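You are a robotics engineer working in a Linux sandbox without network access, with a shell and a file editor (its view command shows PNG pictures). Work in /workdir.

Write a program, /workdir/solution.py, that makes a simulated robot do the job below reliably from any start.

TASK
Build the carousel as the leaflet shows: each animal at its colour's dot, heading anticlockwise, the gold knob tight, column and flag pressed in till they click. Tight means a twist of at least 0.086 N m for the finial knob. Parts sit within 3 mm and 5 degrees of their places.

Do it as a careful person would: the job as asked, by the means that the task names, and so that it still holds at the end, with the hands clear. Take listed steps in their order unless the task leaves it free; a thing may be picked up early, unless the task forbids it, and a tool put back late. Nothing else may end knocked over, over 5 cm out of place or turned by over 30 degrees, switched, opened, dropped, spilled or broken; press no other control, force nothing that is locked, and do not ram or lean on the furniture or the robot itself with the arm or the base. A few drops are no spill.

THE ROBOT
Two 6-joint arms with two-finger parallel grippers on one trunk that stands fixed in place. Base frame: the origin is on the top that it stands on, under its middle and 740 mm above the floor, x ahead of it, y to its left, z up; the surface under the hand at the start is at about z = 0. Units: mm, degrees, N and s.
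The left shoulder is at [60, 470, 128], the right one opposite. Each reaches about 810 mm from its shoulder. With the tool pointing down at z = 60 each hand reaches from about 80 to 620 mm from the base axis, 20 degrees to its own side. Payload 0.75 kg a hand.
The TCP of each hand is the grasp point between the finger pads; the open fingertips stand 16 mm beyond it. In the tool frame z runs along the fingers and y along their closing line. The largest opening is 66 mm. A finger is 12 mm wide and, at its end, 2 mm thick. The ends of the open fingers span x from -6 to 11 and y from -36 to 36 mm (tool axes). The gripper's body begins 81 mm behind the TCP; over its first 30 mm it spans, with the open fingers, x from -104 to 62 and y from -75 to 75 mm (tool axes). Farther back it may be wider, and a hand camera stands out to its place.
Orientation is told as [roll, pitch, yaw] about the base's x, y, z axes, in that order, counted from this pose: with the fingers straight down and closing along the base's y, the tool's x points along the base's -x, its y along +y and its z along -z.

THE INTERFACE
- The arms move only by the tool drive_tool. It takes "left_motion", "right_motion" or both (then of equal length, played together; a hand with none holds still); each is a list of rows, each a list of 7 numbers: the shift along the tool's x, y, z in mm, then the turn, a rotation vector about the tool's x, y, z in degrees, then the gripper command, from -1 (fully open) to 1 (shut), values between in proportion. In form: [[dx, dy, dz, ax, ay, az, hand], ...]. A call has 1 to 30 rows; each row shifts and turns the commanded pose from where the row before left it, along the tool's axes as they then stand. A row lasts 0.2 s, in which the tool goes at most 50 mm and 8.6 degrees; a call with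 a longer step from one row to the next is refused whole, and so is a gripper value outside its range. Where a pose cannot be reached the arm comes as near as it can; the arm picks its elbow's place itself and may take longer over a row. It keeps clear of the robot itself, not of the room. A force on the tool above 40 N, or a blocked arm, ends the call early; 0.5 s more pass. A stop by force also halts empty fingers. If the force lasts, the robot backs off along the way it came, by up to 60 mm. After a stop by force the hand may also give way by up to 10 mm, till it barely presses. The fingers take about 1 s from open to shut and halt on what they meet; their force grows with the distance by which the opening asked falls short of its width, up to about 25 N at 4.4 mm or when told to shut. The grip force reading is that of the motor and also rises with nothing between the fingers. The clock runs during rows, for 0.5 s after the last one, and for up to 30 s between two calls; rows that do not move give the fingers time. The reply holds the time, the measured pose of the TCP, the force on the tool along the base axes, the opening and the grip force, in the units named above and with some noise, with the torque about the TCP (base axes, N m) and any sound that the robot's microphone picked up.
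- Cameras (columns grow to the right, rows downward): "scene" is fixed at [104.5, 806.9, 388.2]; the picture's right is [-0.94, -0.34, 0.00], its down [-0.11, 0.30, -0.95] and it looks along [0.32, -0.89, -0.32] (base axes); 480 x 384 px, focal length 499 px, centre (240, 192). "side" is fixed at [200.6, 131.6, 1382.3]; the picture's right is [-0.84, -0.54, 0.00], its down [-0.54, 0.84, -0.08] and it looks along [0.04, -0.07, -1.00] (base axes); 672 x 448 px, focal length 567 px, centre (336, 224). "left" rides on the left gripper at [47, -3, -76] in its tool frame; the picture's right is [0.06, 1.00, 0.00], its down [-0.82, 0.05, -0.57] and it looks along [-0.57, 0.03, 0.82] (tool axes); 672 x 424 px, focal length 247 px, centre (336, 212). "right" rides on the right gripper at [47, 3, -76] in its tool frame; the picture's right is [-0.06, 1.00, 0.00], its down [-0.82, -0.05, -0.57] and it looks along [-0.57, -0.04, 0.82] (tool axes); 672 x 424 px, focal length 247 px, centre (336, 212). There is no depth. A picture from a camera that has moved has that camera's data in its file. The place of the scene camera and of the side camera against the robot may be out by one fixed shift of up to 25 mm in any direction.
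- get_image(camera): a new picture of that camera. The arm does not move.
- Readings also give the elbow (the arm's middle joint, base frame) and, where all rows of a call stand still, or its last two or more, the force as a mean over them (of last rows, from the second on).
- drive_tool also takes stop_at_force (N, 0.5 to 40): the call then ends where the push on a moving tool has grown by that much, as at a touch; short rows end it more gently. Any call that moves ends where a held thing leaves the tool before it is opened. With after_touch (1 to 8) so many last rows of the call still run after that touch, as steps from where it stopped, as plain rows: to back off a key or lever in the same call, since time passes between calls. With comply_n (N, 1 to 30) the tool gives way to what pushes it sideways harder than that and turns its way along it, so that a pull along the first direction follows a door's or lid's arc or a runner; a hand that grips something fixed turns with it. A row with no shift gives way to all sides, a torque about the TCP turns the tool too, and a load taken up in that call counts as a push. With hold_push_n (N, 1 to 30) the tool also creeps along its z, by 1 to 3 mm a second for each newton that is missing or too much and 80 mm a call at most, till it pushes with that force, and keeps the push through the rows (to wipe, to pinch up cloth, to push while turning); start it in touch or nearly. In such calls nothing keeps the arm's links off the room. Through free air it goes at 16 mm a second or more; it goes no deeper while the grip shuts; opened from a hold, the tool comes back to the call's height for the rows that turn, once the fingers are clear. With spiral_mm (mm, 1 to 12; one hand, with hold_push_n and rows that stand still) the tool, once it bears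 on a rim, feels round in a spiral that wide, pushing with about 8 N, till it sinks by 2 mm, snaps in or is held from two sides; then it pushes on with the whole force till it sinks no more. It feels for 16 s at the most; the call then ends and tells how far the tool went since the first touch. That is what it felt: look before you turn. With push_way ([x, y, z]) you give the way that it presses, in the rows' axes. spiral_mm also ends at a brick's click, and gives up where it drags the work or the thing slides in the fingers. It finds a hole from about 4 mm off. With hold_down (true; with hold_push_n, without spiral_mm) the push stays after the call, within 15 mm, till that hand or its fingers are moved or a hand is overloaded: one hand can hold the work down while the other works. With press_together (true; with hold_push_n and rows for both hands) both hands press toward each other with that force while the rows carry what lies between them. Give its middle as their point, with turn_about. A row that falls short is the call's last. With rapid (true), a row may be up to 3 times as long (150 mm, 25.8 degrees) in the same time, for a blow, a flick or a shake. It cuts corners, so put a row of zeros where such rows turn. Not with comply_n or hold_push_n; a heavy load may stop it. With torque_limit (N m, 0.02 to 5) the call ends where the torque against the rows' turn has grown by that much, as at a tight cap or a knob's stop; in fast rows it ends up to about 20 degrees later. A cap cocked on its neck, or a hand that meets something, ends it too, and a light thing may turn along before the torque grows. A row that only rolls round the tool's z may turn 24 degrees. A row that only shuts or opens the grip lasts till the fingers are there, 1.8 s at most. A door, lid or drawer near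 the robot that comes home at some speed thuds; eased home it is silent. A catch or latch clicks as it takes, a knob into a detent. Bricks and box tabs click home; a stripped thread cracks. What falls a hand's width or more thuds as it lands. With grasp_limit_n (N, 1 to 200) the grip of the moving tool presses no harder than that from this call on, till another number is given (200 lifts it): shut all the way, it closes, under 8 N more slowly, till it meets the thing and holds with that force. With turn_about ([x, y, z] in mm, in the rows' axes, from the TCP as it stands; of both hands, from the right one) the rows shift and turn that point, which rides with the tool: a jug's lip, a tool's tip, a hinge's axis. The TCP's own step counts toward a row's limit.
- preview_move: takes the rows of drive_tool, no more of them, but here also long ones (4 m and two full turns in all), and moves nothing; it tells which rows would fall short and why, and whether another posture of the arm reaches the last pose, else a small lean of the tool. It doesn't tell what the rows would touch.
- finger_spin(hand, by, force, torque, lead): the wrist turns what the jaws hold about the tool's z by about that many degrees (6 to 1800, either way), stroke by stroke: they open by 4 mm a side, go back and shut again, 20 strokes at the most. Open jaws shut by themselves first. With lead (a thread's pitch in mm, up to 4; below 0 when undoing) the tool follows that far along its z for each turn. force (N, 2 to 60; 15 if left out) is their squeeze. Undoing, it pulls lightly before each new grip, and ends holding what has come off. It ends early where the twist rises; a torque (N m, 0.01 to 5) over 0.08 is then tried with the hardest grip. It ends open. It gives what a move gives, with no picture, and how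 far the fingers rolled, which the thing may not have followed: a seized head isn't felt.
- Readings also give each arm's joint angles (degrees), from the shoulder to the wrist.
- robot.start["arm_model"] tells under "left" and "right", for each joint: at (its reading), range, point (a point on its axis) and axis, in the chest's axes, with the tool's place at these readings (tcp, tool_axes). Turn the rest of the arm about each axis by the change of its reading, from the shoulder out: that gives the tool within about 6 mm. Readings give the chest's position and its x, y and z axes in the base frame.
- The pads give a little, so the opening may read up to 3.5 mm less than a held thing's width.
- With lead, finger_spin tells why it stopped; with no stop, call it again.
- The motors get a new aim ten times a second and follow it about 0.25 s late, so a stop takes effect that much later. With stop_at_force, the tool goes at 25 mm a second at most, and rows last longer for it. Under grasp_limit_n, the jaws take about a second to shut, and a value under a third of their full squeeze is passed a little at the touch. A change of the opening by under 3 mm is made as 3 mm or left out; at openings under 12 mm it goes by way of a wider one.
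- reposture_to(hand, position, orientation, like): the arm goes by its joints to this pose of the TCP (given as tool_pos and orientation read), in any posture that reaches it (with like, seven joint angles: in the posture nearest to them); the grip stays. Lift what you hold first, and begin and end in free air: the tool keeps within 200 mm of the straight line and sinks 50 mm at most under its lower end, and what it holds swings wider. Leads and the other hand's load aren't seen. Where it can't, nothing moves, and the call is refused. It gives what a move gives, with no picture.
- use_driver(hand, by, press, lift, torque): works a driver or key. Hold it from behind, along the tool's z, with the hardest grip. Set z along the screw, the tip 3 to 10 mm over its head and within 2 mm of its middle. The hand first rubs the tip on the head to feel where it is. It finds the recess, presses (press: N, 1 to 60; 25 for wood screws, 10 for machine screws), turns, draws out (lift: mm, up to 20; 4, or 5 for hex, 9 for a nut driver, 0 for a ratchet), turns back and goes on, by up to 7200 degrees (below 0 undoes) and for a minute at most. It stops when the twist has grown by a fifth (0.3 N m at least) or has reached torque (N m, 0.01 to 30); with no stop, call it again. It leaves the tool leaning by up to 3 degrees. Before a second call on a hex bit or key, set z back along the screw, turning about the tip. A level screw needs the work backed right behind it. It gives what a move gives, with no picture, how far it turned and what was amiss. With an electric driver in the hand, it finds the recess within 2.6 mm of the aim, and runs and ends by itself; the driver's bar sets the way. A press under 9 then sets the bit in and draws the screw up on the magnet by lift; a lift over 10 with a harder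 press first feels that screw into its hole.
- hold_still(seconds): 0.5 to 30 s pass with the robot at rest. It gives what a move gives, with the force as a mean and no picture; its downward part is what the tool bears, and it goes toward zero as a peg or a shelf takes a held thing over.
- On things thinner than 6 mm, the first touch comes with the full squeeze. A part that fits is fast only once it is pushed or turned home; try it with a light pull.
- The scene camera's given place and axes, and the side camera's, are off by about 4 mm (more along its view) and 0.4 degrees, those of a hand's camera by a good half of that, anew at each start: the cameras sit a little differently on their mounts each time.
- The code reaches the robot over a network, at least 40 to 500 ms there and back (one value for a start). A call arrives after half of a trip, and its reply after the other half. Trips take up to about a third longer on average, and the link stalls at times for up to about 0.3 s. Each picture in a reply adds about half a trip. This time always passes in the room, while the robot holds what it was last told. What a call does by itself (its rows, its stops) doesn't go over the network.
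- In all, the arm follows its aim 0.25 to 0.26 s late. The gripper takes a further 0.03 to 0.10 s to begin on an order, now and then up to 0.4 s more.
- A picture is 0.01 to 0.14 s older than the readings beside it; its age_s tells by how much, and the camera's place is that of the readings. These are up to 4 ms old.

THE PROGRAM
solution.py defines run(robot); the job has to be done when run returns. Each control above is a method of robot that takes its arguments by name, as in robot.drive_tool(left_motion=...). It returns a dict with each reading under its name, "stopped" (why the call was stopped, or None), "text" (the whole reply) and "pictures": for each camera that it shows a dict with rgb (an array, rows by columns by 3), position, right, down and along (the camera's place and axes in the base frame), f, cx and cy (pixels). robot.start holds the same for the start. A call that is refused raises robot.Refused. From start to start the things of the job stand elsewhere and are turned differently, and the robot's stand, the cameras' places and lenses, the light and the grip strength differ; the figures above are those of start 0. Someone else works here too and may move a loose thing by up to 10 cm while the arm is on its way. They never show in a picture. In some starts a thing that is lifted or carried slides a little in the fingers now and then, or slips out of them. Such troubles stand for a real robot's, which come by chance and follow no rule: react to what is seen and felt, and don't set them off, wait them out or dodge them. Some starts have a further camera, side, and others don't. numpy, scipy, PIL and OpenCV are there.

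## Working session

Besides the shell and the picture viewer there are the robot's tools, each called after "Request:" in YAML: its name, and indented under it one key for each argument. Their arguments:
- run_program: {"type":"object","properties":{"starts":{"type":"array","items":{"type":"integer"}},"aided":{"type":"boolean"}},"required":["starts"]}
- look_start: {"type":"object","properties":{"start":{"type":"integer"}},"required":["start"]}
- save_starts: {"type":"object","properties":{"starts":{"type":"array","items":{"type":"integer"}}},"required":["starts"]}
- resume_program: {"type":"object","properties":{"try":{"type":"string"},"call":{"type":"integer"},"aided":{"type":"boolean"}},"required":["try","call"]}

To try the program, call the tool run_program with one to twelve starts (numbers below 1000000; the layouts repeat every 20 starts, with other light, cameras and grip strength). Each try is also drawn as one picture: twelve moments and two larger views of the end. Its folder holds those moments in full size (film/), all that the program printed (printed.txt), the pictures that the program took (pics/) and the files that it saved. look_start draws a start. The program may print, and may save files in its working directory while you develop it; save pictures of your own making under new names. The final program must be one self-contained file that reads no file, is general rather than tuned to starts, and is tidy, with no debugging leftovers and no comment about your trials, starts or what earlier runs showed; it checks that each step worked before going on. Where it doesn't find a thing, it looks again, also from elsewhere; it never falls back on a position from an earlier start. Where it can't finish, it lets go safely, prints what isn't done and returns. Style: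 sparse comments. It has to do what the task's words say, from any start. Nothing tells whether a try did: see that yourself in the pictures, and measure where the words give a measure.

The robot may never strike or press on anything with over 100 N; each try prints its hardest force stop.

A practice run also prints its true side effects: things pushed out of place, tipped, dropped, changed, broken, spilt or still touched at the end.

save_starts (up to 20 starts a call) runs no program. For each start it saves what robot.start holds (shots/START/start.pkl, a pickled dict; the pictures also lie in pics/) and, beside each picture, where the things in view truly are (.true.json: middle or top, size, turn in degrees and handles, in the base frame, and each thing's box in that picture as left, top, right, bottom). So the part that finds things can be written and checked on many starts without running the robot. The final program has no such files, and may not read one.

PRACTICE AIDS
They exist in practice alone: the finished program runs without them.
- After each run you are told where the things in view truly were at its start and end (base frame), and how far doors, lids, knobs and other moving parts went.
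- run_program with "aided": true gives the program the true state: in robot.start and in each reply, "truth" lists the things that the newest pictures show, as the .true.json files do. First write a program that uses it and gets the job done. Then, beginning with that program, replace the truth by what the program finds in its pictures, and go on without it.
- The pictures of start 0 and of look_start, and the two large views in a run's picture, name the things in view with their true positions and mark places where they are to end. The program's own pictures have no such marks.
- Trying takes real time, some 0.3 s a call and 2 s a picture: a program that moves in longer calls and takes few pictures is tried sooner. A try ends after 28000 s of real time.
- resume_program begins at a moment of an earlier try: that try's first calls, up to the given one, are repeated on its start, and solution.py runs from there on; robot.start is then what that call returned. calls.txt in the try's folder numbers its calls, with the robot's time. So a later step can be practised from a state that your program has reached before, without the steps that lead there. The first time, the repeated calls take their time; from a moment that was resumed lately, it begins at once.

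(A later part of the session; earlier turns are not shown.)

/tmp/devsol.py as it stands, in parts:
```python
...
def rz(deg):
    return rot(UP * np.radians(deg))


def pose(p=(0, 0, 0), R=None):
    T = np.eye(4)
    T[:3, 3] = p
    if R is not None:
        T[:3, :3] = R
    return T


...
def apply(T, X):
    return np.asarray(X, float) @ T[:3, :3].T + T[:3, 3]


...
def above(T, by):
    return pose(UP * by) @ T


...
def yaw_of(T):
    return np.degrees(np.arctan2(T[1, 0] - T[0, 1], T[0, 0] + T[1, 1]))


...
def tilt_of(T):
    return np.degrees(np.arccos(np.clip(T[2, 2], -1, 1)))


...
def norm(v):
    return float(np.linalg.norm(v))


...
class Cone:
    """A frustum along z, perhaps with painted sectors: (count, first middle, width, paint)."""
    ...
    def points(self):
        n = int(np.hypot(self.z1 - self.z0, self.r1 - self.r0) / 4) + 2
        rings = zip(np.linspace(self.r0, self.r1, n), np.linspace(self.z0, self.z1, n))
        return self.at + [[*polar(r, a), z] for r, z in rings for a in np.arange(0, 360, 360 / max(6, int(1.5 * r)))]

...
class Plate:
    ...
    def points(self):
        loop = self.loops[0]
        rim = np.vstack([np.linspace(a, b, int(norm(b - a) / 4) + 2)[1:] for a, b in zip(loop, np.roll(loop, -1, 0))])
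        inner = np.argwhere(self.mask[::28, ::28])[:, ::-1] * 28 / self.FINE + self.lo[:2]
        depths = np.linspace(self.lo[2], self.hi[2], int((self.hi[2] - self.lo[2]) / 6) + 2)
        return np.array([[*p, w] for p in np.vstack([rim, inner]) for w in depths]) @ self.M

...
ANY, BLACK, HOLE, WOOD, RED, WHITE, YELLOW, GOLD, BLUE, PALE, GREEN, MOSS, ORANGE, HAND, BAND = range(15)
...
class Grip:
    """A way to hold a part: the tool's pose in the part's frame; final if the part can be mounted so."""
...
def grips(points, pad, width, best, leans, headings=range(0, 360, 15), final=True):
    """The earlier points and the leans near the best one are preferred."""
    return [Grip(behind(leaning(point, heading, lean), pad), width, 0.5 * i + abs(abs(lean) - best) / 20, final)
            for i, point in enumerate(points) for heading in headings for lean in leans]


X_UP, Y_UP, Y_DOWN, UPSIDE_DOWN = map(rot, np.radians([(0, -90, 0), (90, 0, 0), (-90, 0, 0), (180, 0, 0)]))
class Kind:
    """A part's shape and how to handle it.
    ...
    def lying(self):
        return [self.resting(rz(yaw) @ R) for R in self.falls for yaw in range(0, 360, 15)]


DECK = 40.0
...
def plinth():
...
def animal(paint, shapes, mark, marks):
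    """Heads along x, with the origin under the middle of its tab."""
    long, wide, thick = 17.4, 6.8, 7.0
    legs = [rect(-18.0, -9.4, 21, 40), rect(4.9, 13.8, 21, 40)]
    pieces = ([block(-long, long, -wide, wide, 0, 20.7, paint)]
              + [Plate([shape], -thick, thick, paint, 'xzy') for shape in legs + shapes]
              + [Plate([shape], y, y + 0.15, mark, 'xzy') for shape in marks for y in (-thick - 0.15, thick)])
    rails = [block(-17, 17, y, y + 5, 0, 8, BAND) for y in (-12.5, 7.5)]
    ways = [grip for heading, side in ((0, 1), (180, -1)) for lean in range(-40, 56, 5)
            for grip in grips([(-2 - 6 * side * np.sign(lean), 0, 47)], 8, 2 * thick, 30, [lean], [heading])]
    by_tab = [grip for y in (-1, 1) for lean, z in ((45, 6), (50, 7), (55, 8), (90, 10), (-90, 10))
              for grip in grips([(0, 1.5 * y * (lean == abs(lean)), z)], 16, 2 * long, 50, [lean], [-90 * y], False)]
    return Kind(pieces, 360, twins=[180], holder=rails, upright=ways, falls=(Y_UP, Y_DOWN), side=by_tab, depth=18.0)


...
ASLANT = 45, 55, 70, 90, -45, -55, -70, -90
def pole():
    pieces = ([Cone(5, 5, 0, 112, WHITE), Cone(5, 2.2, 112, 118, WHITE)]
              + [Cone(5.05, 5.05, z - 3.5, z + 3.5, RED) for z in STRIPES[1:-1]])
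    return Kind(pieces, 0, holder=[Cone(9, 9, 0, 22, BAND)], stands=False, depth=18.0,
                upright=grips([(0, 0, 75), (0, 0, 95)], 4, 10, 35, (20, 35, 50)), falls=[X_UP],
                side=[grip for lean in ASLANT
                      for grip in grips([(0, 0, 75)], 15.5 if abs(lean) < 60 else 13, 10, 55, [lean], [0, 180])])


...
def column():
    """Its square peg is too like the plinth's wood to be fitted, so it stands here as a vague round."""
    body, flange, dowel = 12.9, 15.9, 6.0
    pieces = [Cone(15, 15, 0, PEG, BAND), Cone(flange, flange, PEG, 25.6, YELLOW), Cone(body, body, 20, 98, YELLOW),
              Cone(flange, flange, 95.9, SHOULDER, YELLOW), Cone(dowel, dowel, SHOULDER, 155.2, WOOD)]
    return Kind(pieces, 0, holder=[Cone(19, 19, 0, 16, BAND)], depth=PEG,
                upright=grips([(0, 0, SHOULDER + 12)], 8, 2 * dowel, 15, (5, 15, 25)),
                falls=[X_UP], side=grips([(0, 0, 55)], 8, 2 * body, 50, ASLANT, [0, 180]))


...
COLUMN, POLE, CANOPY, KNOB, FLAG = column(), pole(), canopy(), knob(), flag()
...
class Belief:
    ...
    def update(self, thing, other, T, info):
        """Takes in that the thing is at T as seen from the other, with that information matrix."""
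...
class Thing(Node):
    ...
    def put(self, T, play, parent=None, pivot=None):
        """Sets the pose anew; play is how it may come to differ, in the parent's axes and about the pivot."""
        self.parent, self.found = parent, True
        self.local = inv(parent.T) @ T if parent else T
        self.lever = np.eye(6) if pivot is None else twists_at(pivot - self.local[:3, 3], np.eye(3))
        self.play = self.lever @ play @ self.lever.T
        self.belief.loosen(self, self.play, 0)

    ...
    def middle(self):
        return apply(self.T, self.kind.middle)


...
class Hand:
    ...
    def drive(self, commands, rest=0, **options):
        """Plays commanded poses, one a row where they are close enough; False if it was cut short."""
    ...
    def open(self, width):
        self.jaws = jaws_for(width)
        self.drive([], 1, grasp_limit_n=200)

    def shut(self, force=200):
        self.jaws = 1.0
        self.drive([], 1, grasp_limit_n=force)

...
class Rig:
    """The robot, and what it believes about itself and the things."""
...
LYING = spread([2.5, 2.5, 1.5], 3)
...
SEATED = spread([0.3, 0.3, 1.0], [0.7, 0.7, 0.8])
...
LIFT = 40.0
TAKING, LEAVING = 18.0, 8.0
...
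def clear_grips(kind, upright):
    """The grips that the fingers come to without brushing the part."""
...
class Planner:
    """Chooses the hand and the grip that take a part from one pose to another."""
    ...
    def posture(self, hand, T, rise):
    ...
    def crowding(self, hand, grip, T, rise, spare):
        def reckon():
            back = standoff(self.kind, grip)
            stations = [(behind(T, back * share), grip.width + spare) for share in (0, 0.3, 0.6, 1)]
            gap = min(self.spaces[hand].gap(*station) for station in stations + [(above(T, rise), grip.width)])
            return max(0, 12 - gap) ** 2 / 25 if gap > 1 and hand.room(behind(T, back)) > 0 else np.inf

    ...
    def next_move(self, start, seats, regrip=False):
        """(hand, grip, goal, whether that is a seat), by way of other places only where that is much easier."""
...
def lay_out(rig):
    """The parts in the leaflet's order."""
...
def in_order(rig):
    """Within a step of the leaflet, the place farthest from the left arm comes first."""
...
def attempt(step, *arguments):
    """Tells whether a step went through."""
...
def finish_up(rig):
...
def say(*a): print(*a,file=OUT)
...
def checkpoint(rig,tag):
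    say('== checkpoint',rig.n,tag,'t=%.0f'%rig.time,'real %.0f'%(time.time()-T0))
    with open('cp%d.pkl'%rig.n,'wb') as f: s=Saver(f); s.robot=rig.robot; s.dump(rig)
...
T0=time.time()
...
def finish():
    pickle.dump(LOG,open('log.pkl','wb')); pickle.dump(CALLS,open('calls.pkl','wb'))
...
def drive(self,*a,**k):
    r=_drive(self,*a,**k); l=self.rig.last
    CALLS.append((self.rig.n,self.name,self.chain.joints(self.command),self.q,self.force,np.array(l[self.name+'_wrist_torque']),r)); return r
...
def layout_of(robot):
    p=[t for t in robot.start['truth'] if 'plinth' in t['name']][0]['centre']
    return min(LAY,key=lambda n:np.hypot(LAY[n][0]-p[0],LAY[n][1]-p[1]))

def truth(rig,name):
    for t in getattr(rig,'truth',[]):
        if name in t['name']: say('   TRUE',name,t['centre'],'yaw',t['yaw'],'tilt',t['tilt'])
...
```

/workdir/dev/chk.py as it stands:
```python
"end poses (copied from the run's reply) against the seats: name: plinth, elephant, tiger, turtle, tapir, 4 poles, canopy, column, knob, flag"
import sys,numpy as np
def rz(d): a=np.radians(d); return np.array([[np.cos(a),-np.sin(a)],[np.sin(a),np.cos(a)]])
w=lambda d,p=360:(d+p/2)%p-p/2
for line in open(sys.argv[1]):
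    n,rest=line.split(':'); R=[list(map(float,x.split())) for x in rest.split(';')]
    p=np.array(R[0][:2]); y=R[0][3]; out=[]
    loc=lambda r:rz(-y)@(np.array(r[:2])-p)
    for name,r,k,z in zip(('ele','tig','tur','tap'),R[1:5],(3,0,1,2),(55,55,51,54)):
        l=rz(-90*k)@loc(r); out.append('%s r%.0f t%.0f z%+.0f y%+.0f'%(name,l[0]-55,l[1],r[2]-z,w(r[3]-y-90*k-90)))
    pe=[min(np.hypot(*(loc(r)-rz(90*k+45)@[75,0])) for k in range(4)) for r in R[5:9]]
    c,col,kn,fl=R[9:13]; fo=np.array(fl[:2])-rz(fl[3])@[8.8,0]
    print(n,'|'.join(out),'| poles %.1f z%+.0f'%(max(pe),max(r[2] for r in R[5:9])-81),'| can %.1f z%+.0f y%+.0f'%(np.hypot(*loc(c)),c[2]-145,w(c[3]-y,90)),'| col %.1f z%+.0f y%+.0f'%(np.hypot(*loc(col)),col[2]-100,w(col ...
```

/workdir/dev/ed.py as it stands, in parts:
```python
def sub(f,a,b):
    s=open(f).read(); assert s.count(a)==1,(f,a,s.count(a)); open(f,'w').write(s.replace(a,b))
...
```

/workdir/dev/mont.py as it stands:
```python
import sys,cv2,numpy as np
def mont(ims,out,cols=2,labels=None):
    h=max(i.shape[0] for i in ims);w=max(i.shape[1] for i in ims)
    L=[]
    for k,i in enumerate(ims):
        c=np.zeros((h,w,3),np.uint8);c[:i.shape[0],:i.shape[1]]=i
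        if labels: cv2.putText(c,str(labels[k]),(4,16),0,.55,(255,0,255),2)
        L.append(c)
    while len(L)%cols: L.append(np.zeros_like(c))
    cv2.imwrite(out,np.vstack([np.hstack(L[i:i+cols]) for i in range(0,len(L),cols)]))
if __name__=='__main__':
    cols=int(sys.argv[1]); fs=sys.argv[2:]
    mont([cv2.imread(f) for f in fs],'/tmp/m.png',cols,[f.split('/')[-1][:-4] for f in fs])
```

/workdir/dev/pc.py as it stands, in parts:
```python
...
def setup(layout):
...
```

```bash
cd /workdir/runs; python3 ../dev/mont.py 3 022_start206/pics/{647_left,648_right,705_left}.png 022_start207/pics/{625_left,626_right,684_left}.png; cp /tmp/m.png /tmp/mc2.png; for r in 021_start16[128] 021_start17[04]; do echo == $r; awk '/in canopy/{f=1} /done canopy/{f=0} f' $r/out.txt | grep -E "^   [pP] |misfit" | head -8 | cut -c1-120; done
```

```text
== 021_start161
   p  -0.3 [0.07 0.18] [ 0.06  0.14 -0.23] [3.7 7.7 1.9]
   p  -0.3 [0.18 0.37] [-0.07  0.09 -0.16] [4.8 7.9 1.1]
   p  -0.2 [0.19 0.46] [-0.16  0.12 -0.26] [4.5 8.6 4.2]
   p  -0.3 [0.29 0.96] [-0.16  0.12 -0.27] [1.3 3.6 1.1]
   p  -0.4 [0.4  1.27] [-0.16  0.12 -0.27] [0.9 2.1 2.1]
   p  -0.3 [0.6  1.49] [ 0.03  0.05 -0.26] [-0.5  0.1  1.8]
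   p  -0.3 [0.7  1.71] [ 0.12  0.02 -0.26] [-2.  -2.2  2.1]
   P  -0.3 [ 3.6  4.7 13.4]
== 021_start162
   p   0.0 [-0.08  0.25] [-0.06  0.05 -0.27] [4.9 7.6 1. ]
   p  -0.2 [0.62 0.44] [-0.1   0.17 -0.55] [ 0.9 -0.2 -3.1]
   p  -0.1 [0.93 0.77] [ 0.04  0.   -0.47] [ 1.3  2.7 -4.1]
   p  -0.0 [1.13 0.97] [ 0.04  0.   -0.48] [-0.6 -0.7 -4.9]
   p   0.5 [1.53 2.02] [ 0.31 -0.13 -0.56] [-2.3 -3.4 -3.6]
   p   0.4 [1.3  1.93] [ 0.34 -0.04 -0.23] [1.2 0.6 0.2]
   p  -0.0 [1.1  1.75] [ 0.52 -0.12 -0.22] [-3.4 -6.1  0.2]
   P  -0.1 [-1.9 -1.2  7.7]
== 021_start168
   p  -0.2 [0.32 0.26] [-0.39  0.14  0.89] [3.6 7.3 1.8]
   p  -0.0 [0.52 0.22] [-0.54  0.13  0.57] [5.2 6.5 1.3]
   p  -0.0 [0.43 0.31] [-0.55  0.13  0.47] [2.8 5.7 1.9]
   p  -0.0 [0.51 0.51] [-0.59  0.27  0.32] [2.5 3.9 3.3]
   p  -0.1 [1.63 2.35] [-0.03  0.04  0.31] [ 0.6 -0.4 -0.1]
   p  -0.1 [1.65 2.55] [ 0.06 -0.01  0.3 ] [-1.1 -2.2 -0.6]
   p  -0.1 [1.51 2.38] [ 0.31 -0.17  0.26] [-2.9 -7.1  3.6]
   P  -0.1 [-1.2 -4.3  8.7]
== 021_start170
   p   0.3 [0.14 0.02] [-1.3   0.75  0.11] [1.6 2.2 4.1]
   p  -0.0 [0.15 0.86] [-1.11  0.7   0.11] [-0.5 -1.  -1. ]
   p  -0.1 [0.27 0.9 ] [-0.84  0.54  0.09] [ 0.1 -0.3  1.3]
   p  -0.2 [0.19 0.86] [-0.47  0.35  0.27] [-0.1 -1.9  5.3]
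   P  -0.4 [-1.6 -1.8  8.9]
   misfit [-0.48  0.08 -0.04] [-0.04 -0.08 -0.7 ]
   misfit [-0.22 -0.02 -0.02] [-0.15 -0.08 -0.71]
== 021_start174
   P   0.6 [2.9 6.2 6.7]
   misfit [ 0.1  -0.18  0.22] [ 0.4  -0.14  0.14]
   misfit [-0.08 -0.19  0.22] [-0.11 -0.06  0.15]
```

View /tmp/mc2.png

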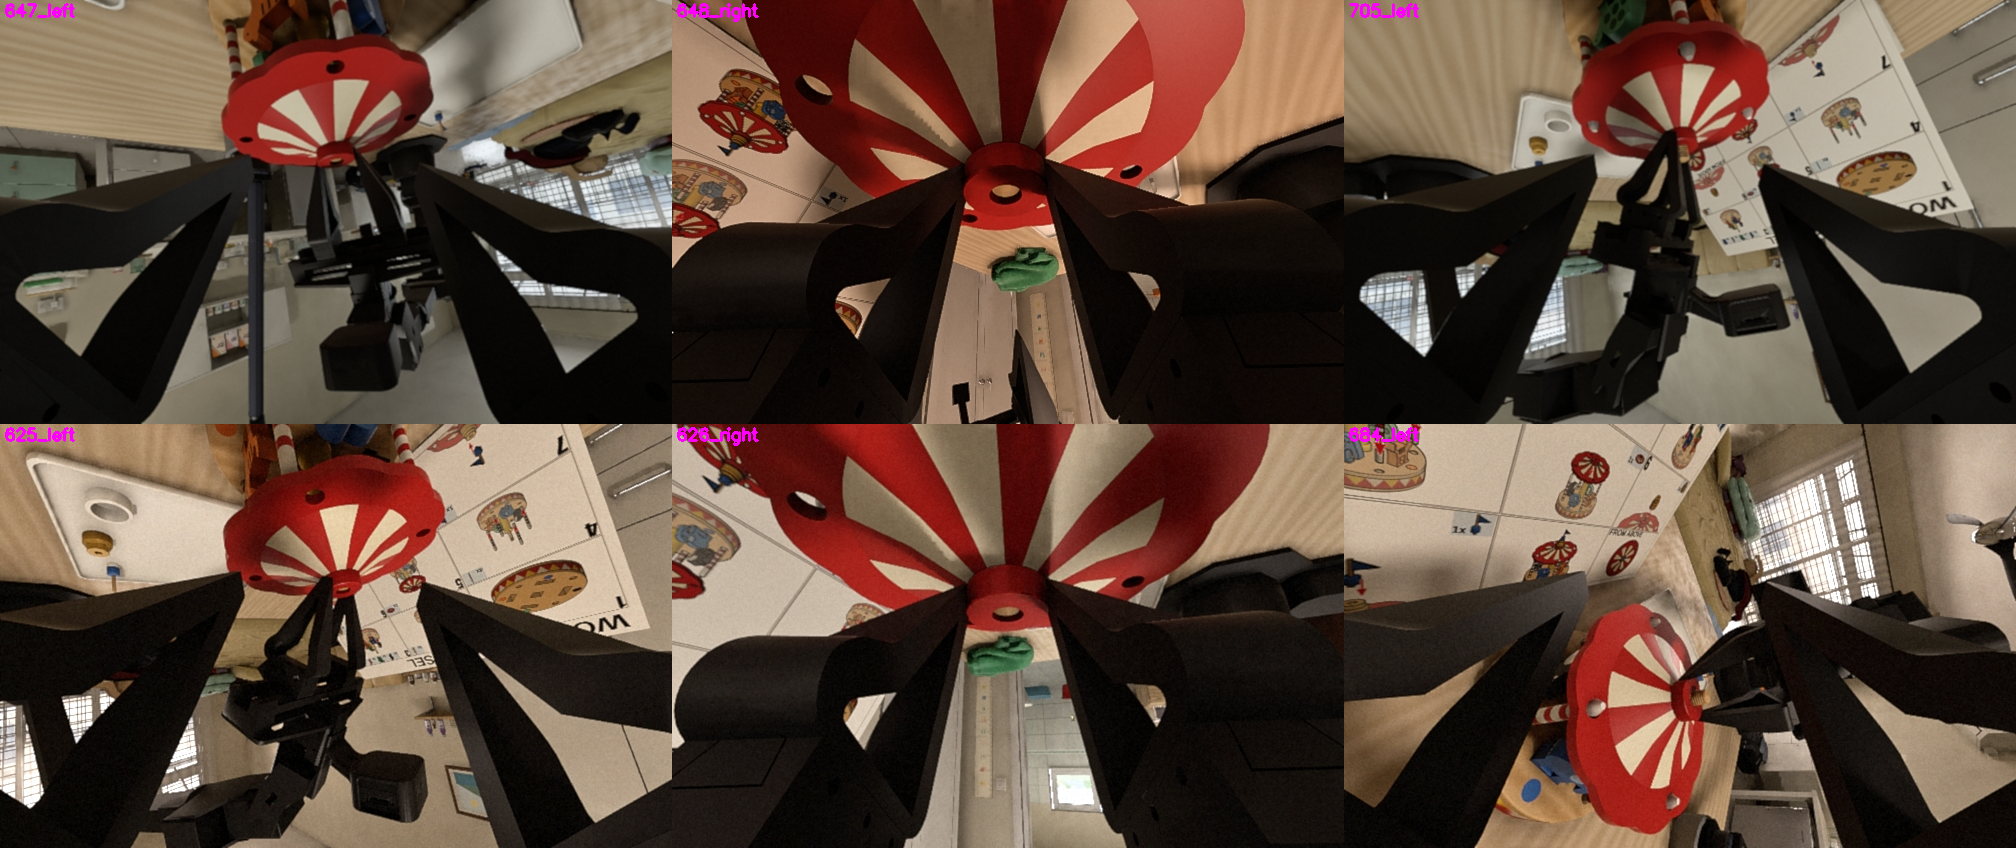

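```bash
cd /workdir; cat dev/x11.py dev/x12.py; grep -c "slipped out" runs/01[5-9]_*/out.txt runs/02[01]_*/out.txt | grep -v ':0'; grep -l "thud" runs/01[5-9]_*/out.txt runs/02[01]_*/out.txt; grep -h "FORCED" runs/019*/out.txt runs/021*/out.txt | sort | uniq -c; for f in $(grep -l "slipped out" runs/019_*/out.txt runs/02[01]_*/out.txt); do echo == $f; grep -A40 "slipped out" $f | grep -E "TROUBLE|^plan|spot|done" | cut -c1-150 | head -12; done
```

```text
from devlog import *
_sq=square_up
def square_up(rig,hand,column):
    _sq(rig,hand,column); say('   squared')
_tighten=tighten
def tighten(rig,knob):
    _tighten(rig,knob)
    if getattr(rig,'lab',0): return
    rig.lab=1; L=layout_of(rig.robot)
    if L in (0,15,18):
        say('LAB crank'); s=Spinner(rig,knob,7.0,28,0.0); h=s.hand; s.grip(200)
        for i in range(12):
            h.roll(3,3,rest=2); say('LAB crank %.1f twist %.2f'%(np.degrees(h.q[5]),h.twist),h.force)
        s.let_go(); s.look(); truth(rig,'knob'); truth(rig,'plinth'); truth(rig,'canopy')
    if L in (1,4,16):
        say('LAB turn'); s=Spinner(rig,rig.canopy,33.0,32.5,0.0); h=s.hand; s.grip(12)
        for i in range(4):
            h.roll(1,1,rest=2); say('LAB turn %.1f twist %.2f'%(np.degrees(h.q[5]),h.twist),h.force)
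        s.let_go(); s.look(); truth(rig,'knob'); truth(rig,'plinth'); truth(rig,'canopy')
def run(robot):
    try:
        rig=Rig(robot); lay_out(rig); assemble(rig); finish_up(rig); say('END t=%.0f'%rig.time,[p.name for p in rig.parts if not p.done])
    except Exception:
        import traceback; say('CRASH',traceback.format_exc()); print('CRASH')
    finally: finish()
from devlog import *
FORCE={}
_true=is_true
def is_true(rig,canopy):
    r=_true(rig,canopy)
    if rig.knob.fast and FORCE.pop('true',0): say('FORCED true_up'); return False
    return r
_fetch=fetch
def fetch(rig,hand,part,grip):
    _fetch(rig,hand,part,grip)
    if FORCE.pop(part.name,0): say('FORCED regrip'); part.balks=3
def run(robot):
    try:
        L=layout_of(robot)
        FORCE.update({8:{'true':1},13:{'true':1},9:{'flag':1},1:{'flag':1,'pole':1},2:{'true':1},3:{'column':1,'knob':1},5:{'canopy':1,'flag':1}}.get(L,{}))
        rig=Rig(robot); lay_out(rig); attempt(assemble,rig); finish_up(rig); say('END t=%.0f'%rig.time,[p.name for p in rig.parts if not p.done])
    except Exception:
        import traceback; say('CRASH',traceback.format_exc()); print('CRASH')
    finally: finish()
runs/016_start10/out.txt:1
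runs/016_start17/out.txt:1
runs/018_start111/out.txt:1
runs/019_start139/out.txt:1
runs/016_start17/out.txt
runs/019_start139/out.txt
      7 FORCED regrip
      3 FORCED true_up
== runs/019_start139/out.txt
TROUBLE the canopy slipped out
     spot #623 canopy True [ 354.41 -217.62   26.84] yaw 17 tilt 2 [(456, 0.89), (397, 0.17), (476, 0.11), (387, 0.08), (394, 0.2), (392, 0.15), (459,
plan canopy right fetch True [272.82  30.09 125.61] lean 10 t=1137
plan canopy right held True [272.79  30.07 125.61] lean 9 t=1153
```

```bash
cd /workdir/runs; for f in 019_start139 018_start111 017_start106 016_start17; do echo == $f; grep -B4 -A3 -m1 -E "thud|slipped out" $f/out.txt | cut -c1-210; done; grep -h "left the tool" 01[5-9]_*/out.txt 02[01]_*/out.txt | wc -l
```

```text
== 019_start139
   miss [ 0.27 -0.31 -0.43]
   opening 33.4
     see #620 r canopy True 519 0.95 [ 0.08 -0.5  -0.38] [-0.07  0.1   0.32] chi 1 
plan canopy right held True [272.9   30.06 125.63] lean 10 t=1120
   #621 ['heard: thud', 'stopped in row 7 (right hand): the held thing left the tool; the commanded pose is now the measured one']
TROUBLE the canopy slipped out
     see #623 r plinth True 40 0.82 [-0.06  0.01 -0.  ] [ 0.    0.   -0.01] chi 2 
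     spot #623 canopy True [ 354.41 -217.62   26.84] yaw 17 tilt 2 [(456, 0.89), (397, 0.17), (476, 0.11), (387, 0.08), (394, 0.2), (392, 0.15), (459, 0.06), (516, 0.05), (395, 0.03), (465, 0.06), (449, 0.06), 
== 018_start111
     see #685 l elephant True 63 0.95 [-0.05  0.04  0.07] [ 0.02 -0.    0.03] chi 2 
   miss [-0.33  0.18 -0.03]
   opening 13.3
   #690 ['stopped in row 7 (left hand): the held thing left the tool; the commanded pose is now the measured one']
TROUBLE the elephant slipped out
   #691 ["stopped in row 14 (left hand): the arm was blocked (arm near the robot's body); the commanded pose is now the measured one"]
     see #693 l plinth True 39 1.0 [-0.03  0.01 -0.  ] [-0.01  0.    0.01] chi 1 
     see #693 l tiger True 47 0.96 [0.05 0.07 0.06] [ 0.05 -0.04 -0.  ] chi 1 
== 017_start106
== 016_start17
== checkpoint 339 in knob t=499 real 699
   stroke True rolled 136 twist 0.01 -0.02 [-0.7  0.4 -1.3]
   TRUE knob [347.0, -23.0, 188.0] yaw 39.0 tilt 11
   TRUE plinth [351.0, -14.0, 20.0] yaw 29.0 tilt 0
   #343 ['heard: thud']
     see #346 l plinth True 77 0.83 [0.   0.11 0.  ] [ 0.   -0.    0.06] chi 0
     see #346 l knob False 29 0.1 [0. 0. 0.] [0. 0. 0.] chi -1
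     see #347 r knob False 125 0.1 [0. 0. 0.] [0. 0. 0.] chi -1
13
```

```bash
cd /workdir/dev; export OMP_NUM_THREADS=1 OPENBLAS_NUM_THREADS=1; PYTHONPATH=. python3 - <<'E'
from ed import *
sub('kit.py','SHOULDER + 12)','SHOULDER + 14)')
E
cat > x13.py <<'E'
from devlog import *
FORCE={}
_follow=Hand.follow
def follow(self,path,*a,**k):
    p=self.held
    if p and len(path)>9 and FORCE.get(p.name,0)>0 and getattr(self,'travelling',0):
        FORCE[p.name]-=1; n=int(len(path)*self.rig.lab.uniform(.1,.6))+1
        _follow(self,path[:n],rest=0); say('FORCED drop',p.name,self.name,p.middle,'t=%.0f'%self.rig.time)
        self.open(self.opening+14); self.drive([],2); self.shut()
        say('FORCED drop failed')
        return _follow(self,path[n:],*a,**k)
    return _follow(self,path,*a,**k)
Hand.follow=follow
_travel=Hand.travel
def travel(self,*a,**k):
    self.travelling=1
    try: return _travel(self,*a,**k)
    finally: self.travelling=0
Hand.travel=travel
_recover=recover
def recover(rig,part):
    say('RECOVER',part.name,'t=%.0f'%rig.time)
    try: _recover(rig,part)
    finally: say('RECOVERED',part.name,part.found,part.middle,'yaw %.0f tilt %.0f'%(yaw_of(part.T),tilt_of(part.T)),'t=%.0f'%rig.time); truth(rig,part.name)
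def some(rig,part):
    troubles=0
    for _ in range(40):
        if part.done or troubles>6 or part.kind is CANOPY and part.built: break
        troubles+=not attempt(advance,rig,part)
    say('RESULT',part.name,part.built,'troubles',troubles,'t=%.0f'%rig.time); checkpoint(rig,'done '+part.name)
    for h in rig.hands:
        if h.held: attempt(put_aside,rig,h)
    return part.built
def run(robot):
    try:
        L=layout_of(robot); rig=Rig(robot); rig.lab=np.random.default_rng(L); lay_out(rig)
        if any(attempt(survey,rig) for _ in range(3)):
            checkpoint(rig,'survey'); parts=in_order(rig)
            if L%2:
                FORCE.update(canopy=1,knob=1,flag=1,column=L%4==1)
                all(some(rig,p) for p in parts[:1]+parts[9:10]) and (some(rig,parts[10]) and some(rig,parts[11]))
            else:
                FORCE.update(tiger=1,turtle=1,tapir=1,elephant=1,pole=2)
                for p in parts[1:7]: some(rig,p)
        finish_up(rig); say('END t=%.0f'%rig.time)
    except Exception:
        import traceback; say('CRASH',traceback.format_exc()); print('CRASH')
    finally: finish()
E
python3 build.py dev x13; cp ../solution.py /tmp/devsol.py; (N=3 SOL=/tmp/devsol.py timeout 500 python3 mock.py 1 > /tmp/m1.txt 2>&1 &) ; N=3 SOL=/tmp/devsol.py timeout 500 python3 mock.py 6 > /tmp/m2.txt 2>&1; sleep 20; tail -5 /tmp/m1.txt /tmp/m2.txt | cut -c1-150; grep -hE "FORCED|RESULT|CRASH" /tmp/mock/{1,6}_0/out.txt | cut -c1-100
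```

```text
FORCED drop column right [ 256.51 -142.59  149.55] t=101
RESULT column True troubles 1 t=208
FORCED drop canopy right [352.47  -9.78 242.63] t=234
RESULT canopy True troubles 1 t=417
FORCED drop knob right [ 271.02 -216.8   107.91] t=443
RESULT knob True troubles 1 t=792
FORCED drop flag right [323.58 -33.26 271.86] t=819
RESULT flag False troubles 7 t=1115
FORCED drop elephant left [326.03 190.44 254.89] t=108
RESULT elephant False troubles 7 t=118
FORCED drop tapir left [321.62 184.95  90.08] t=167
RESULT tapir False troubles 7 t=177
FORCED drop tiger left [286.41 232.59  94.31] t=227
RESULT tiger True troubles 1 t=417
FORCED drop turtle left [332.85 247.74 126.09] t=442tail: option used in invalid context -- 5
```

```bash
sleep 60; for l in 1 6; do grep -hE "FORCED|RESULT|CRASH|TROUBLE|MOCK|RECOVERED|^plan" /tmp/mock/${l}_0/out.txt | cut -c1-110 | uniq -c | tail -32; echo; done
```

```text
      1 MOCK LET GO knob -94.73661603952799 5.205149353846767
      1 MOCK fell knob [ 302.31 -218.68   14.9 ] tilt 90
      1 TROUBLE the knob slipped out
      1 RECOVERED knob True [ 302.3  -230.56   14.89] yaw 90 tilt 90 t=456
      1 plan knob right fetch False [ 216.74 -244.82    4.  ] lean 50 t=456
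      1 plan knob right held False [ 216.74 -244.82    4.  ] lean 50 t=484
      1 plan knob right fetch True [321.94  47.13 172.14] lean 20 t=525
      1 plan knob right held True [321.94  47.13 172.25] lean 20 t=541
      1 RESULT knob True troubles 1 t=792
      1 plan flag right fetch True [321.86  46.86 182.29] lean 30 t=792
      1 plan flag right held True [321.85  46.86 182.29] lean 30 t=812
      1 FORCED drop flag right [323.58 -33.26 271.86] t=819
      1 MOCK LET GO flag -249.43465588540877 32.05300211747431
      1 MOCK fell flag [396.49 -75.3    7.72] tilt 90
      1 TROUBLE the flag slipped out
      1 RECOVERED flag True [375.93 -63.61   8.58] yaw -120 tilt 90 t=830
      1 plan flag right fetch True [321.88  47.05 182.29] lean 90 t=830
      1 plan flag right held True [321.91  47.05 182.29] lean 90 t=874
      1 TROUBLE the hand has no room to put the flag in
      1 plan flag right held True [321.86  46.83 182.29] lean 90 t=896
      1 TROUBLE the hand has no room to put the flag in
      1 plan flag right held True [321.87  46.85 182.29] lean 90 t=920
      1 TROUBLE the hand has no room to put the flag in
      1 plan flag right held False [130.   -36.4    7.72] lean 15 t=946
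      1 plan flag right fetch True [321.86  46.86 182.27] lean 90 t=1006
      1 plan flag right held True [321.86  46.86 182.27] lean 90 t=1049
      1 TROUBLE the hand has no room to put the flag in
      1 plan flag right held True [321.86  46.87 182.27] lean 90 t=1074
      1 TROUBLE the hand has no room to put the flag in
      1 plan flag right held True [321.86  46.88 182.27] lean 90 t=1094
      1 TROUBLE the hand has no room to put the flag in
      1 RESULT flag False troubles 7 t=1115

      6 TROUBLE neither hand can bring the elephant to its place
      1 RESULT elephant False troubles 7 t=118
      1 plan tapir left fetch True [277.92  -0.6   22.  ] lean 0 t=118
      1 plan tapir left held True [277.92  -0.6   22.  ] lean 0 t=164
      1 FORCED drop tapir left [321.62 184.95  90.08] t=167
      1 MOCK LET GO tapir -58.02510757908319 0.0038443134952567118
      1 MOCK fell tapir [338.79 246.14   7.15] tilt 90
      1 TROUBLE the tapir slipped out
      1 RECOVERED tapir True [307.83 254.44   7.15] yaw -105 tilt 90 t=177
      6 TROUBLE neither hand can bring the tapir to its place
      1 RESULT tapir False troubles 7 t=177
      1 plan tiger left fetch True [310.08 104.6   22.  ] lean 30 t=177
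      1 plan tiger left held True [310.08 104.6   22.  ] lean 30 t=224
      1 FORCED drop tiger left [286.41 232.59  94.31] t=227
      1 MOCK LET GO tiger -58.28270593211997 9.275379387148512
      1 MOCK fell tiger [255.03 190.56   7.15] tilt 90
      1 TROUBLE the tiger slipped out
      1 RECOVERED tiger True [246.36 222.92   7.15] yaw -165 tilt 90 t=243
      1 plan tiger left fetch False [130. 105.   0.] lean 55 t=243
      1 plan tiger left held False [130. 105.   0.] lean 55 t=291
      1 plan tiger left fetch True [310.08 104.6   22.  ] lean 10 t=342
      1 plan tiger left held True [310.08 104.6   22.  ] lean 10 t=362
      1 RESULT tiger True troubles 1 t=417
      1 plan turtle left fetch True [241.39  68.08  22.  ] lean 20 t=417
      1 plan turtle left held True [241.39  68.08  22.  ] lean 20 t=439
      1 FORCED drop turtle left [332.85 247.74 126.09] t=442
      1 MOCK LET GO turtle -97.43921514222836 0.3180573305052209
      1 MOCK fell turtle [258.08 216.9    0.  ] tilt 0
      1 TROUBLE the turtle slipped out
      1 RECOVERED turtle True [258.07 216.9   28.59] yaw 0 tilt 0 t=457
      1 plan turtle left fetch True [241.4   68.08  22.  ] lean 5 t=457
      1 plan turtle left held True [241.4   68.08  22.  ] lean 5 t=473
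```

```bash
cd /workdir/dev; grep -B8 -m1 "no room to put the flag" /tmp/mock/1_0/out.txt | cut -c1-150; grep -hE "FORCED|RESULT|CRASH|TROUBLE|RECOVERED|^plan" /tmp/mock/6_0/out.txt | cut -c1-110 | uniq -c | tail -14; cat pc.py
```

```text
     see #475 r flag True 115 0.85 [ 0. -0. -0.] [0. 0. 0.] chi 0 
   misfit [ 0.06  0.04 18.27] [-0.06 -0.05  0.  ]
   hover room 25.3 gap 8.7
     see #477 l plinth True 37 0.85 [ 0.01  0.02 -0.  ] [ 0.   -0.    0.01] chi 0 
     see #477 l flag True 53 0.85 [-0.  0. -0.] [-0. -0. -0.] chi 0 
     see #478 r flag True 115 0.85 [ 0.  0. -0.] [0. 0. 0.] chi 0 
   misfit [ 0.1   0.08 13.84] [-0.02 -0.01 -0.  ]
   hover room 24.2 gap -1.2
TROUBLE the hand has no room to put the flag in
      1 TROUBLE the tiger slipped out
      1 RECOVERED tiger True [246.36 222.92   7.15] yaw -165 tilt 90 t=243
      1 plan tiger left fetch False [130. 105.   0.] lean 55 t=243
      1 plan tiger left held False [130. 105.   0.] lean 55 t=291
      1 plan tiger left fetch True [310.08 104.6   22.  ] lean 10 t=342
      1 plan tiger left held True [310.08 104.6   22.  ] lean 10 t=362
      1 RESULT tiger True troubles 1 t=417
      1 plan turtle left fetch True [241.39  68.08  22.  ] lean 20 t=417
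      1 plan turtle left held True [241.39  68.08  22.  ] lean 20 t=439
      1 FORCED drop turtle left [332.85 247.74 126.09] t=442
      1 TROUBLE the turtle slipped out
      1 RECOVERED turtle True [258.07 216.9   28.59] yaw 0 tilt 0 t=457
      1 plan turtle left fetch True [241.4   68.08  22.  ] lean 5 t=457
      1 plan turtle left held True [241.4   68.08  22.  ] lean 5 t=473
"pc.py layouts : planner's choice for each part from the true layout"
import sys,os,types,pickle,json,glob,numpy as np
os.makedirs('/tmp/cpl',exist_ok=True); os.chdir('/tmp/cpl')
M=types.ModuleType('sol'); sys.modules['sol']=M; G=M.__dict__
exec(compile(open('/workdir/solution.py').read(),'solution.py','exec'),G); globals().update({k:v for k,v in G.items() if k not in('__name__','os','sys')})
def setup(layout):
    tr={}
    for f in glob.glob('/workdir/shots/%d/pics/*.true.json'%layout):
        for t in json.load(open(f))['things']: tr[t['name']+('' if 'tray' not in t['name'] else str(t['centre'][1]>0))]=t
    P=lambda t:pose([*t['centre'][:2],0],rz(t['yaw']))
    L,R=P(tr['carousel parts trayTrue']),P(tr['carousel parts trayFalse'])
    rig=Rig(types.SimpleNamespace(start=pickle.load(open('/workdir/shots/%d/start.pkl'%layout,'rb')))); lay_out(rig)
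    rig.plinth.put(P(tr['carousel plinth']),STANDING); rig.plinth.found=True
    at={n:L@pose([*p,4]) for n,p in dict(elephant=(-53,-80),tiger=(53,-80),turtle=(-53,-15),tapir=(57,-15)).items()}
    at.update(canopy=R@pose([20,34,4],rz(10)),column=R@pose([-80,-82,4]),knob=R@pose([0,-100,4]),flag=R@pose([75,-90,4]))
    poles=sorted([L@pose([x,70,4]) for x in(-84,-28,28,84)],key=lambda T:T[1,3]*ORDER)
    for p in rig.parts: p.put(poles.pop(0) if p.name=='pole' else at[p.name],STANDING); p.found=True; p.pieces=p.kind.pieces+p.kind.holder
    clouds=np.vstack([apply(part.T,part.kind.cloud) for part in rig.parts])
    rig.stock,rig.back=clouds[:,:2],max(400,clouds[:,0].max(),rig.plinth.T[0,3]+90)+15; rig.floor=TRAY_FLOOR
    return rig
ORDER=1
if __name__=='__main__':
  for layout in eval(sys.argv[1]):
    rig=setup(layout); o=[]
    for part in in_order(rig):
        seats=[rig.plinth.T@s for s in part.seats]
        if part.spins: seats=[seats[0]@pose(R=rz(y)) for y in range(0,360,15)]
        P=Planner(rig,part); h,_,g,fin=P.next_move(part.T,seats)
        if not fin or norm((g-seats[0])[:2,3])>5: o.append('VIA %s %s %s'%(part.name,h.name[0],np.round(g[:3,3])))
        c,hand,grip,goal=P.moves([part.T],[(0,s) for s in seats],True)[0]
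        if hand:
            T=goal@grip.T; e=np.degrees(hand.joints_for(above(T,part.kind.depth+part.kind.rise))[2]); e0=np.degrees(hand.joints_for(above(part.T@grip.T,LIFT))[2])
            if c>6.5 or e<26 or part.name=='pole' and c>3: o.append('%s/%s c%.1f L%.0f e%.0f(%.0f) g%.0f'%(part.name[:4],hand.name[0],c,180-tilt_of(T),e,e0,P.spaces[hand].gap(T,grip.width+LEAVING)))
        else: o.append(part.name+' NONE'); goal=seats[0]
        part.put(goal,SEATED,rig.plinth); part.built=True
    print(layout,' | '.join(o),flush=True)
```

```bash
cd /workdir/dev; export OMP_NUM_THREADS=1 OPENBLAS_NUM_THREADS=1; cat > fc.py <<'E'
"fc.py kinds n [seed] : how often the planner has a way for a fallen part"
import sys,time; sys.path.insert(0,'/workdir/dev')
import pc; from pc import *
def case(kind,i):
    rng=np.random.default_rng(i); layout=i%20; rig=setup(layout); parts=in_order(rig)
    idx={'column':[0],'animal':[1,2,3,4],'pole':[5,6,7,8],'knob':[10],'flag':[11]}[kind]; k=idx[rng.integers(len(idx))]; part=parts[k]
    for p in parts[:k]: p.put(rig.plinth.T@p.seats[0],SEATED,rig.plinth); p.built=True; p.pieces=p.kind.pieces
    part.home=part.T; part.pieces=part.kind.pieces; a,b=part.T[:2,3],(rig.plinth.T@part.seats[0])[:2,3]; c=rig.plinth.T[:2,3]
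    others=cKDTree(np.vstack([apply(p.T,p.kind.cloud) for p in parts if p is not part])[:,:2])
    while True:
        ways=part.kind.lying(); xy=a+(b-a)*rng.uniform()+rng.normal(size=2)*40; deck=norm(xy-c)<70 and k<9
        T=pose([*xy,DECK if deck else 2])@ways[rng.integers(len(ways))]; X=apply(T,part.kind.cloud)
        if 90<xy[0] and X[:,0].max()<rig.back+20 and (deck or np.linalg.norm(X[:,:2]-c,axis=1).min()>91) and others.query(X[:,:2])[0].min()>3: break
    part.put(T,LYING); seats=[rig.plinth.T@s for s in part.seats]
    if not part.period or part.kind is COLUMN: seats=[seats[0]@pose(R=rz(y)) for y in range(0,360,15)]
    return rig,part,seats,deck
if __name__=='__main__':
  for kind in sys.argv[1].split(','):
    ok=0; n=int(sys.argv[2]); bad=[]; steps=[]; t0=time.time()
    for i in range(n):
        rig,part,seats,deck=case(kind,i); T0=part.T
        try:
            for j in range(5):
                h,g,goal,fin=Planner(rig,part).next_move(part.T,seats)
                if fin and norm((goal-seats[0])[:2,3])<5: ok+=1; steps.append(j+1); break
                part.put(goal,LYING)
            else: bad.append('%d:loop'%i)
        except Trouble:
            P=Planner(rig,part); ways=clear_grips(part.kind,False)
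            reach_=any(P.posture(h,T0@g.T,LIFT)<np.inf for h in rig.hands for g in ways)
            take_=any(P.posture(h,T0@g.T,LIFT)+P.crowding(h,g,T0@g.T,LIFT,TAKING)<np.inf for h in rig.hands for g in ways)
            bad.append('%d:%s%s(r%.0f)'%(i,'place' if take_ else 'crowd' if reach_ else 'reach','D'*bool(deck),norm(apply(T0,part.kind.middle)[:2]-rig.plinth.T[:2,3])))
    print(kind,'%d/%d'%(ok,n),'steps',np.bincount(steps),'%.1fs each'%((time.time()-t0)/n),' '.join(bad),flush=True)
E
(timeout 550 python3 fc.py pole,flag,column 30 > /tmp/f1.txt 2>&1 &); timeout 550 python3 fc.py animal,knob 40 > /tmp/f2.txt 2>&1; sleep 30; cat /tmp/f1.txt /tmp/f2.txt
```

```text
pole 26/30 steps [ 0 21  5] 7.2s each 12:crowd(r128) 15:crowd(r99) 26:crowd(r358) 28:crowd(r292)
Still running in the background as job /tmp/bash_jobs.1000/9419904b5b5a (pid 12365).
```

```bash
cat /tmp/f1.txt /tmp/f2.txt; cd /workdir/dev; export OMP_NUM_THREADS=1 OPENBLAS_NUM_THREADS=1; cat > /tmp/prof.py <<'E'
import sys; sys.path.insert(0,'/workdir/dev'); sys.argv=['x']
from fc import *
import cProfile,pstats
def f():
    for i in range(3):
        rig,part,seats,deck=case('animal',i); t=time.time()
        try: h,g,goal,fin=Planner(rig,part).next_move(part.T,seats); print(i,h.name,fin,goal[:3,3],tilt_of(goal),time.time()-t)
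        except Trouble: print(i,'none',time.time()-t)
cProfile.run('f()','/tmp/p.out'); pstats.Stats('/tmp/p.out').sort_stats('cumtime').print_stats(22)
E
timeout 400 python3 /tmp/prof.py | cut -c1-130 | grep -v '^$' | head -34
```

```text
pole 26/30 steps [ 0 21  5] 7.2s each 12:crowd(r128) 15:crowd(r99) 26:crowd(r358) 28:crowd(r292)
0 left False [130. 105.   0.] 0.0 58.943742513656616
1 left False [175.   137.67   7.15] 90.0 59.17477202415466
2 left False [113.97 132.76   7.15] 90.0 60.43398380279541
Sat Jan  2 05:57:09 2027    /tmp/p.out
         95636096 function calls (95519887 primitive calls) in 178.642 seconds
   Ordered by: cumulative time
   List reduced from 383 to 22 due to restriction <22>
   ncalls  tottime  percall  cumtime  percall filename:lineno(function)
        1    0.000    0.000  178.642  178.642 {built-in method builtins.exec}
        1    0.000    0.000  178.642  178.642 <string>:1(<module>)
        1    0.011    0.011  178.642  178.642 /tmp/prof.py:4(f)
        3    0.001    0.000  178.507   59.502 solution.py:1566(next_move)
       19    0.232    0.012  178.468    9.393 solution.py:1523(moves)
    37303    0.535    0.000  177.698    0.005 solution.py:1486(remembered)
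    13013    0.042    0.000  104.271    0.008 solution.py:1503(crowding)
    11615    0.183    0.000  103.977    0.009 solution.py:1504(reckon)
464048/347898    0.229    0.000   88.285    0.000 {built-in method builtins.min}
    69690    0.217    0.000   87.744    0.001 solution.py:1507(<genexpr>)
    58075    6.802    0.000   87.527    0.002 solution.py:1136(gap)
    46268    0.162    0.000   83.529    0.002 solution.py:969(joints_for)
    46268    0.595    0.000   79.964    0.002 solution.py:586(reading_for)
   138810    3.908    0.000   78.293    0.001 solution.py:577(model)
    24290    0.034    0.000   73.503    0.003 solution.py:1492(posture)
    17298    0.157    0.000   73.173    0.004 solution.py:1493(reckon)
    34312    0.108    0.000   65.388    0.002 solution.py:972(room)
   117150   15.741    0.000   52.767    0.000 solution.py:882(box_distance)
   474511   17.058    0.000   48.426    0.000 solution.py:282(frames)
  1409886   34.644    0.000   34.644    0.000 {method 'reduce' of 'numpy.ufunc' objects}
  3437666    2.165    0.000   25.157    0.000 solution.py:16(rot)
  3437666   22.174    0.000   22.174    0.000 {Rodrigues}
```

```bash
cd /workdir/dev; export OMP_NUM_THREADS=1 OPENBLAS_NUM_THREADS=1; cat > fd.py <<'E'
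"fd.py kinds n : share of fallen parts that some grip can take, for variants of the grips"
import sys; sys.path.insert(0,'/workdir/dev')
from fc import *
def tab(ways): return [g for y in (-1,1) for lean,z in ways for g in grips([(0,1.5*y*(lean>0),z)],16,34.8,50,[lean],[-90*y],False)]
def flip(gs): return gs+[Grip(g.T@pose(R=rz(180)),g.width,g.cost,g.final) for g in gs]
V={'animal':{'now':None,'more':flip(tab(((45,6),(55,8),(70,9),(90,10),(110,10),(130,10))))},
   'pole':{'now':None,'more':[g for z in (75,50,95) for lean in ASLANT+(110,130,-110,-130) for g in grips([(0,0,z)],15.5 if not 60<abs(lean)<120 else 13,10,55,[lean],[0,180])]},
   'column':{'now':None,'more':[g for z in (55,80,35) for g in grips([(0,0,z)],8,25.8,50,ASLANT+(110,130,-110,-130),[0,180])]},
   'knob':{'now':None},'flag':{'now':None}}
for kind in sys.argv[1].split(','):
    n=int(sys.argv[2]); res={}
    for i in range(n):
        rig,part,seats,deck=case(kind,i); T0=part.T; P=Planner(rig,part); own=part.kind.side_grips
        for name,gs in V[kind].items():
            part.kind.side_grips=gs or own; ways=clear_grips.__wrapped__(part.kind,False); part.kind.side_grips=own
            for spare in (18,8):
                ok=any(P.posture(h,T0@g.T,LIFT)<np.inf and P.crowding(h,g,T0@g.T,LIFT,spare)<np.inf for h in rig.hands for g in ways)
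                res.setdefault((name,spare),[]).extend([] if ok else ['%d%s(r%.0f)'%(i,'D'*bool(deck),norm(part.middle[:2]-rig.plinth.T[:2,3]))])
    for k,b in res.items(): print(kind,k,'fails %d/%d'%(len(b),n),' '.join(b) if k[1]==8 else '',flush=True)
E
(timeout 560 python3 fd.py pole,flag,column 60 > /tmp/f1.txt 2>&1 &); timeout 560 python3 fd.py animal,knob 60 > /tmp/f2.txt 2>&1; sleep 10; cat /tmp/f1.txt /tmp/f2.txt | cut -c1-260
```

```text
pole ('now', 18) fails 10/60 
pole ('now', 8) fails 10/60 12(r128) 15(r99) 26(r358) 28(r292) 35(r185) 47(r247) 48(r110) 49(r252) 53(r100) 57(r166)
pole ('more', 18) fails 6/60 
pole ('more', 8) fails 6/60 15(r99) 28(r292) 47(r247) 48(r110) 49(r252) 53(r100)
animal ('now', 18) fails 21/60 
animal ('now', 8) fails 20/60 3(r229) 7D(r57) 8D(r60) 18(r119) 20(r216) 25(r136) 26(r308) 27(r170) 35(r351) 37(r124) 39(r136) 41(r133) 42(r156) 44(r297) 48D(r49) 49D(r47) 51(r272) 54(r197) 57(r203) 58(r125)
animal ('more', 18) fails 15/60 
animal ('more', 8) fails 13/60 7D(r57) 18(r119) 25(r136) 26(r308) 39(r136) 41(r133) 44(r297) 48D(r49) 49D(r47) 51(r272) 54(r197) 57(r203) 58(r125)
knob ('now', 18) fails 6/60 
knob ('now', 8) fails 6/60 14(r128) 18(r182) 21(r140) 23(r147) 47(r150) 51(r110)
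```

```bash
cd /workdir/dev; export OMP_NUM_THREADS=1 OPENBLAS_NUM_THREADS=1; timeout 200 python3 pc.py "[2,4,11,13]" > /tmp/pc_before.txt & PYTHONPATH=. python3 - <<'E'
from ed import *
sub('kit.py','''    by_tab = [grip for y in (-1, 1) for lean, z in ((45, 6), (50, 7), (55, 8), (90, 10), (-90, 10))
              for grip in grips([(0, 1.5 * y * (lean == abs(lean)), z)], 16, 2 * long, 50, [lean], [-90 * y], False)]
''','''    by_tab = [grip for y, way in itertools.product((-1, 1), repeat=2)
              for lean, z in ((45, 6), (55, 8), (70, 9), (90, 10), (110, 10), (130, 10))
              for grip in grips([(0, 1.5 * y, z)], 16, 2 * long, 50, [way * lean], [-90 * y * way], False)]
''')
sub('kit.py','''    return Kind(pieces, 0, holder=[Cone(9, 9, 0, 22, BAND)], stands=False, depth=18.0,
                upright=grips([(0, 0, 75), (0, 0, 95)], 4, 10, 35, (20, 35, 50)), falls=[X_UP],
                side=[grip for lean in ASLANT
                      for grip in grips([(0, 0, 75)], 15.5 if abs(lean) < 60 else 13, 10, 55, [lean], [0, 180])])
''','''    points = [(0, 0, z) for z in (75, 95, 50)]
    aslant = [grip for lean in ASLANT + (130, -130)
              for grip in grips(points, 13 if 60 < abs(lean) < 120 else 15.5, 10, 55, [lean], [0, 180])]
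    return Kind(pieces, 0, holder=[Cone(9, 9, 0, 22, BAND)], stands=False, depth=18.0,
                upright=grips(points[:2], 4, 10, 35, (20, 35, 50)), falls=[X_UP], side=aslant)
''')
sub('plan.py','''            gap = min(self.spaces[hand].gap(*station) for station in stations + [(above(T, rise), grip.width)])
''','''            stations += [(above(T, height), grip.width - 1.5) for height in (0, rise)]
            gap = min(self.spaces[hand].gap(*station) for station in stations)
''')
E
wait; python3 build.py dev x13; cp ../solution.py /tmp/devsol.py; (N=3 SOL=/tmp/devsol.py timeout 420 python3 mock.py 1 > /tmp/m1.txt 2>&1 &) ; timeout 200 python3 pc.py "[2,4,11,13]" > /tmp/pc_after.txt; cat /tmp/pc_before.txt; echo; cat /tmp/pc_after.txt; sleep 100; grep -hE "RESULT|CRASH|TROUBLE|^plan flag" /tmp/mock/1_0/out.txt | cut -c1-100 | uniq -c | tail -12
```

```text
2 pole/l c3.5 L20 e30(98) g7
4 
11 
13 VIA turtle l [ 130. -150.    0.] | turt/l c9.2 L55 e25(127) g17 | pole/r c3.8 L50 e66(35) g30

2 pole/l c3.5 L20 e30(98) g7
4 
11 
13 VIA turtle l [ 130. -150.    0.] | turt/l c9.2 L55 e25(127) g17 | pole/r c3.8 L50 e66(35) g30
      1 TROUBLE the column slipped out
      1 RESULT column True troubles 1 t=207
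      1 TROUBLE the canopy slipped out
      1 RESULT canopy True troubles 1 t=415
      1 TROUBLE the knob slipped out
      1 RESULT knob True troubles 1 t=794
      1 plan flag right fetch True [321.86  46.86 182.29] lean 30 t=794
      1 plan flag right held True [321.85  46.86 182.29] lean 30 t=814
      1 TROUBLE the flag slipped out
```

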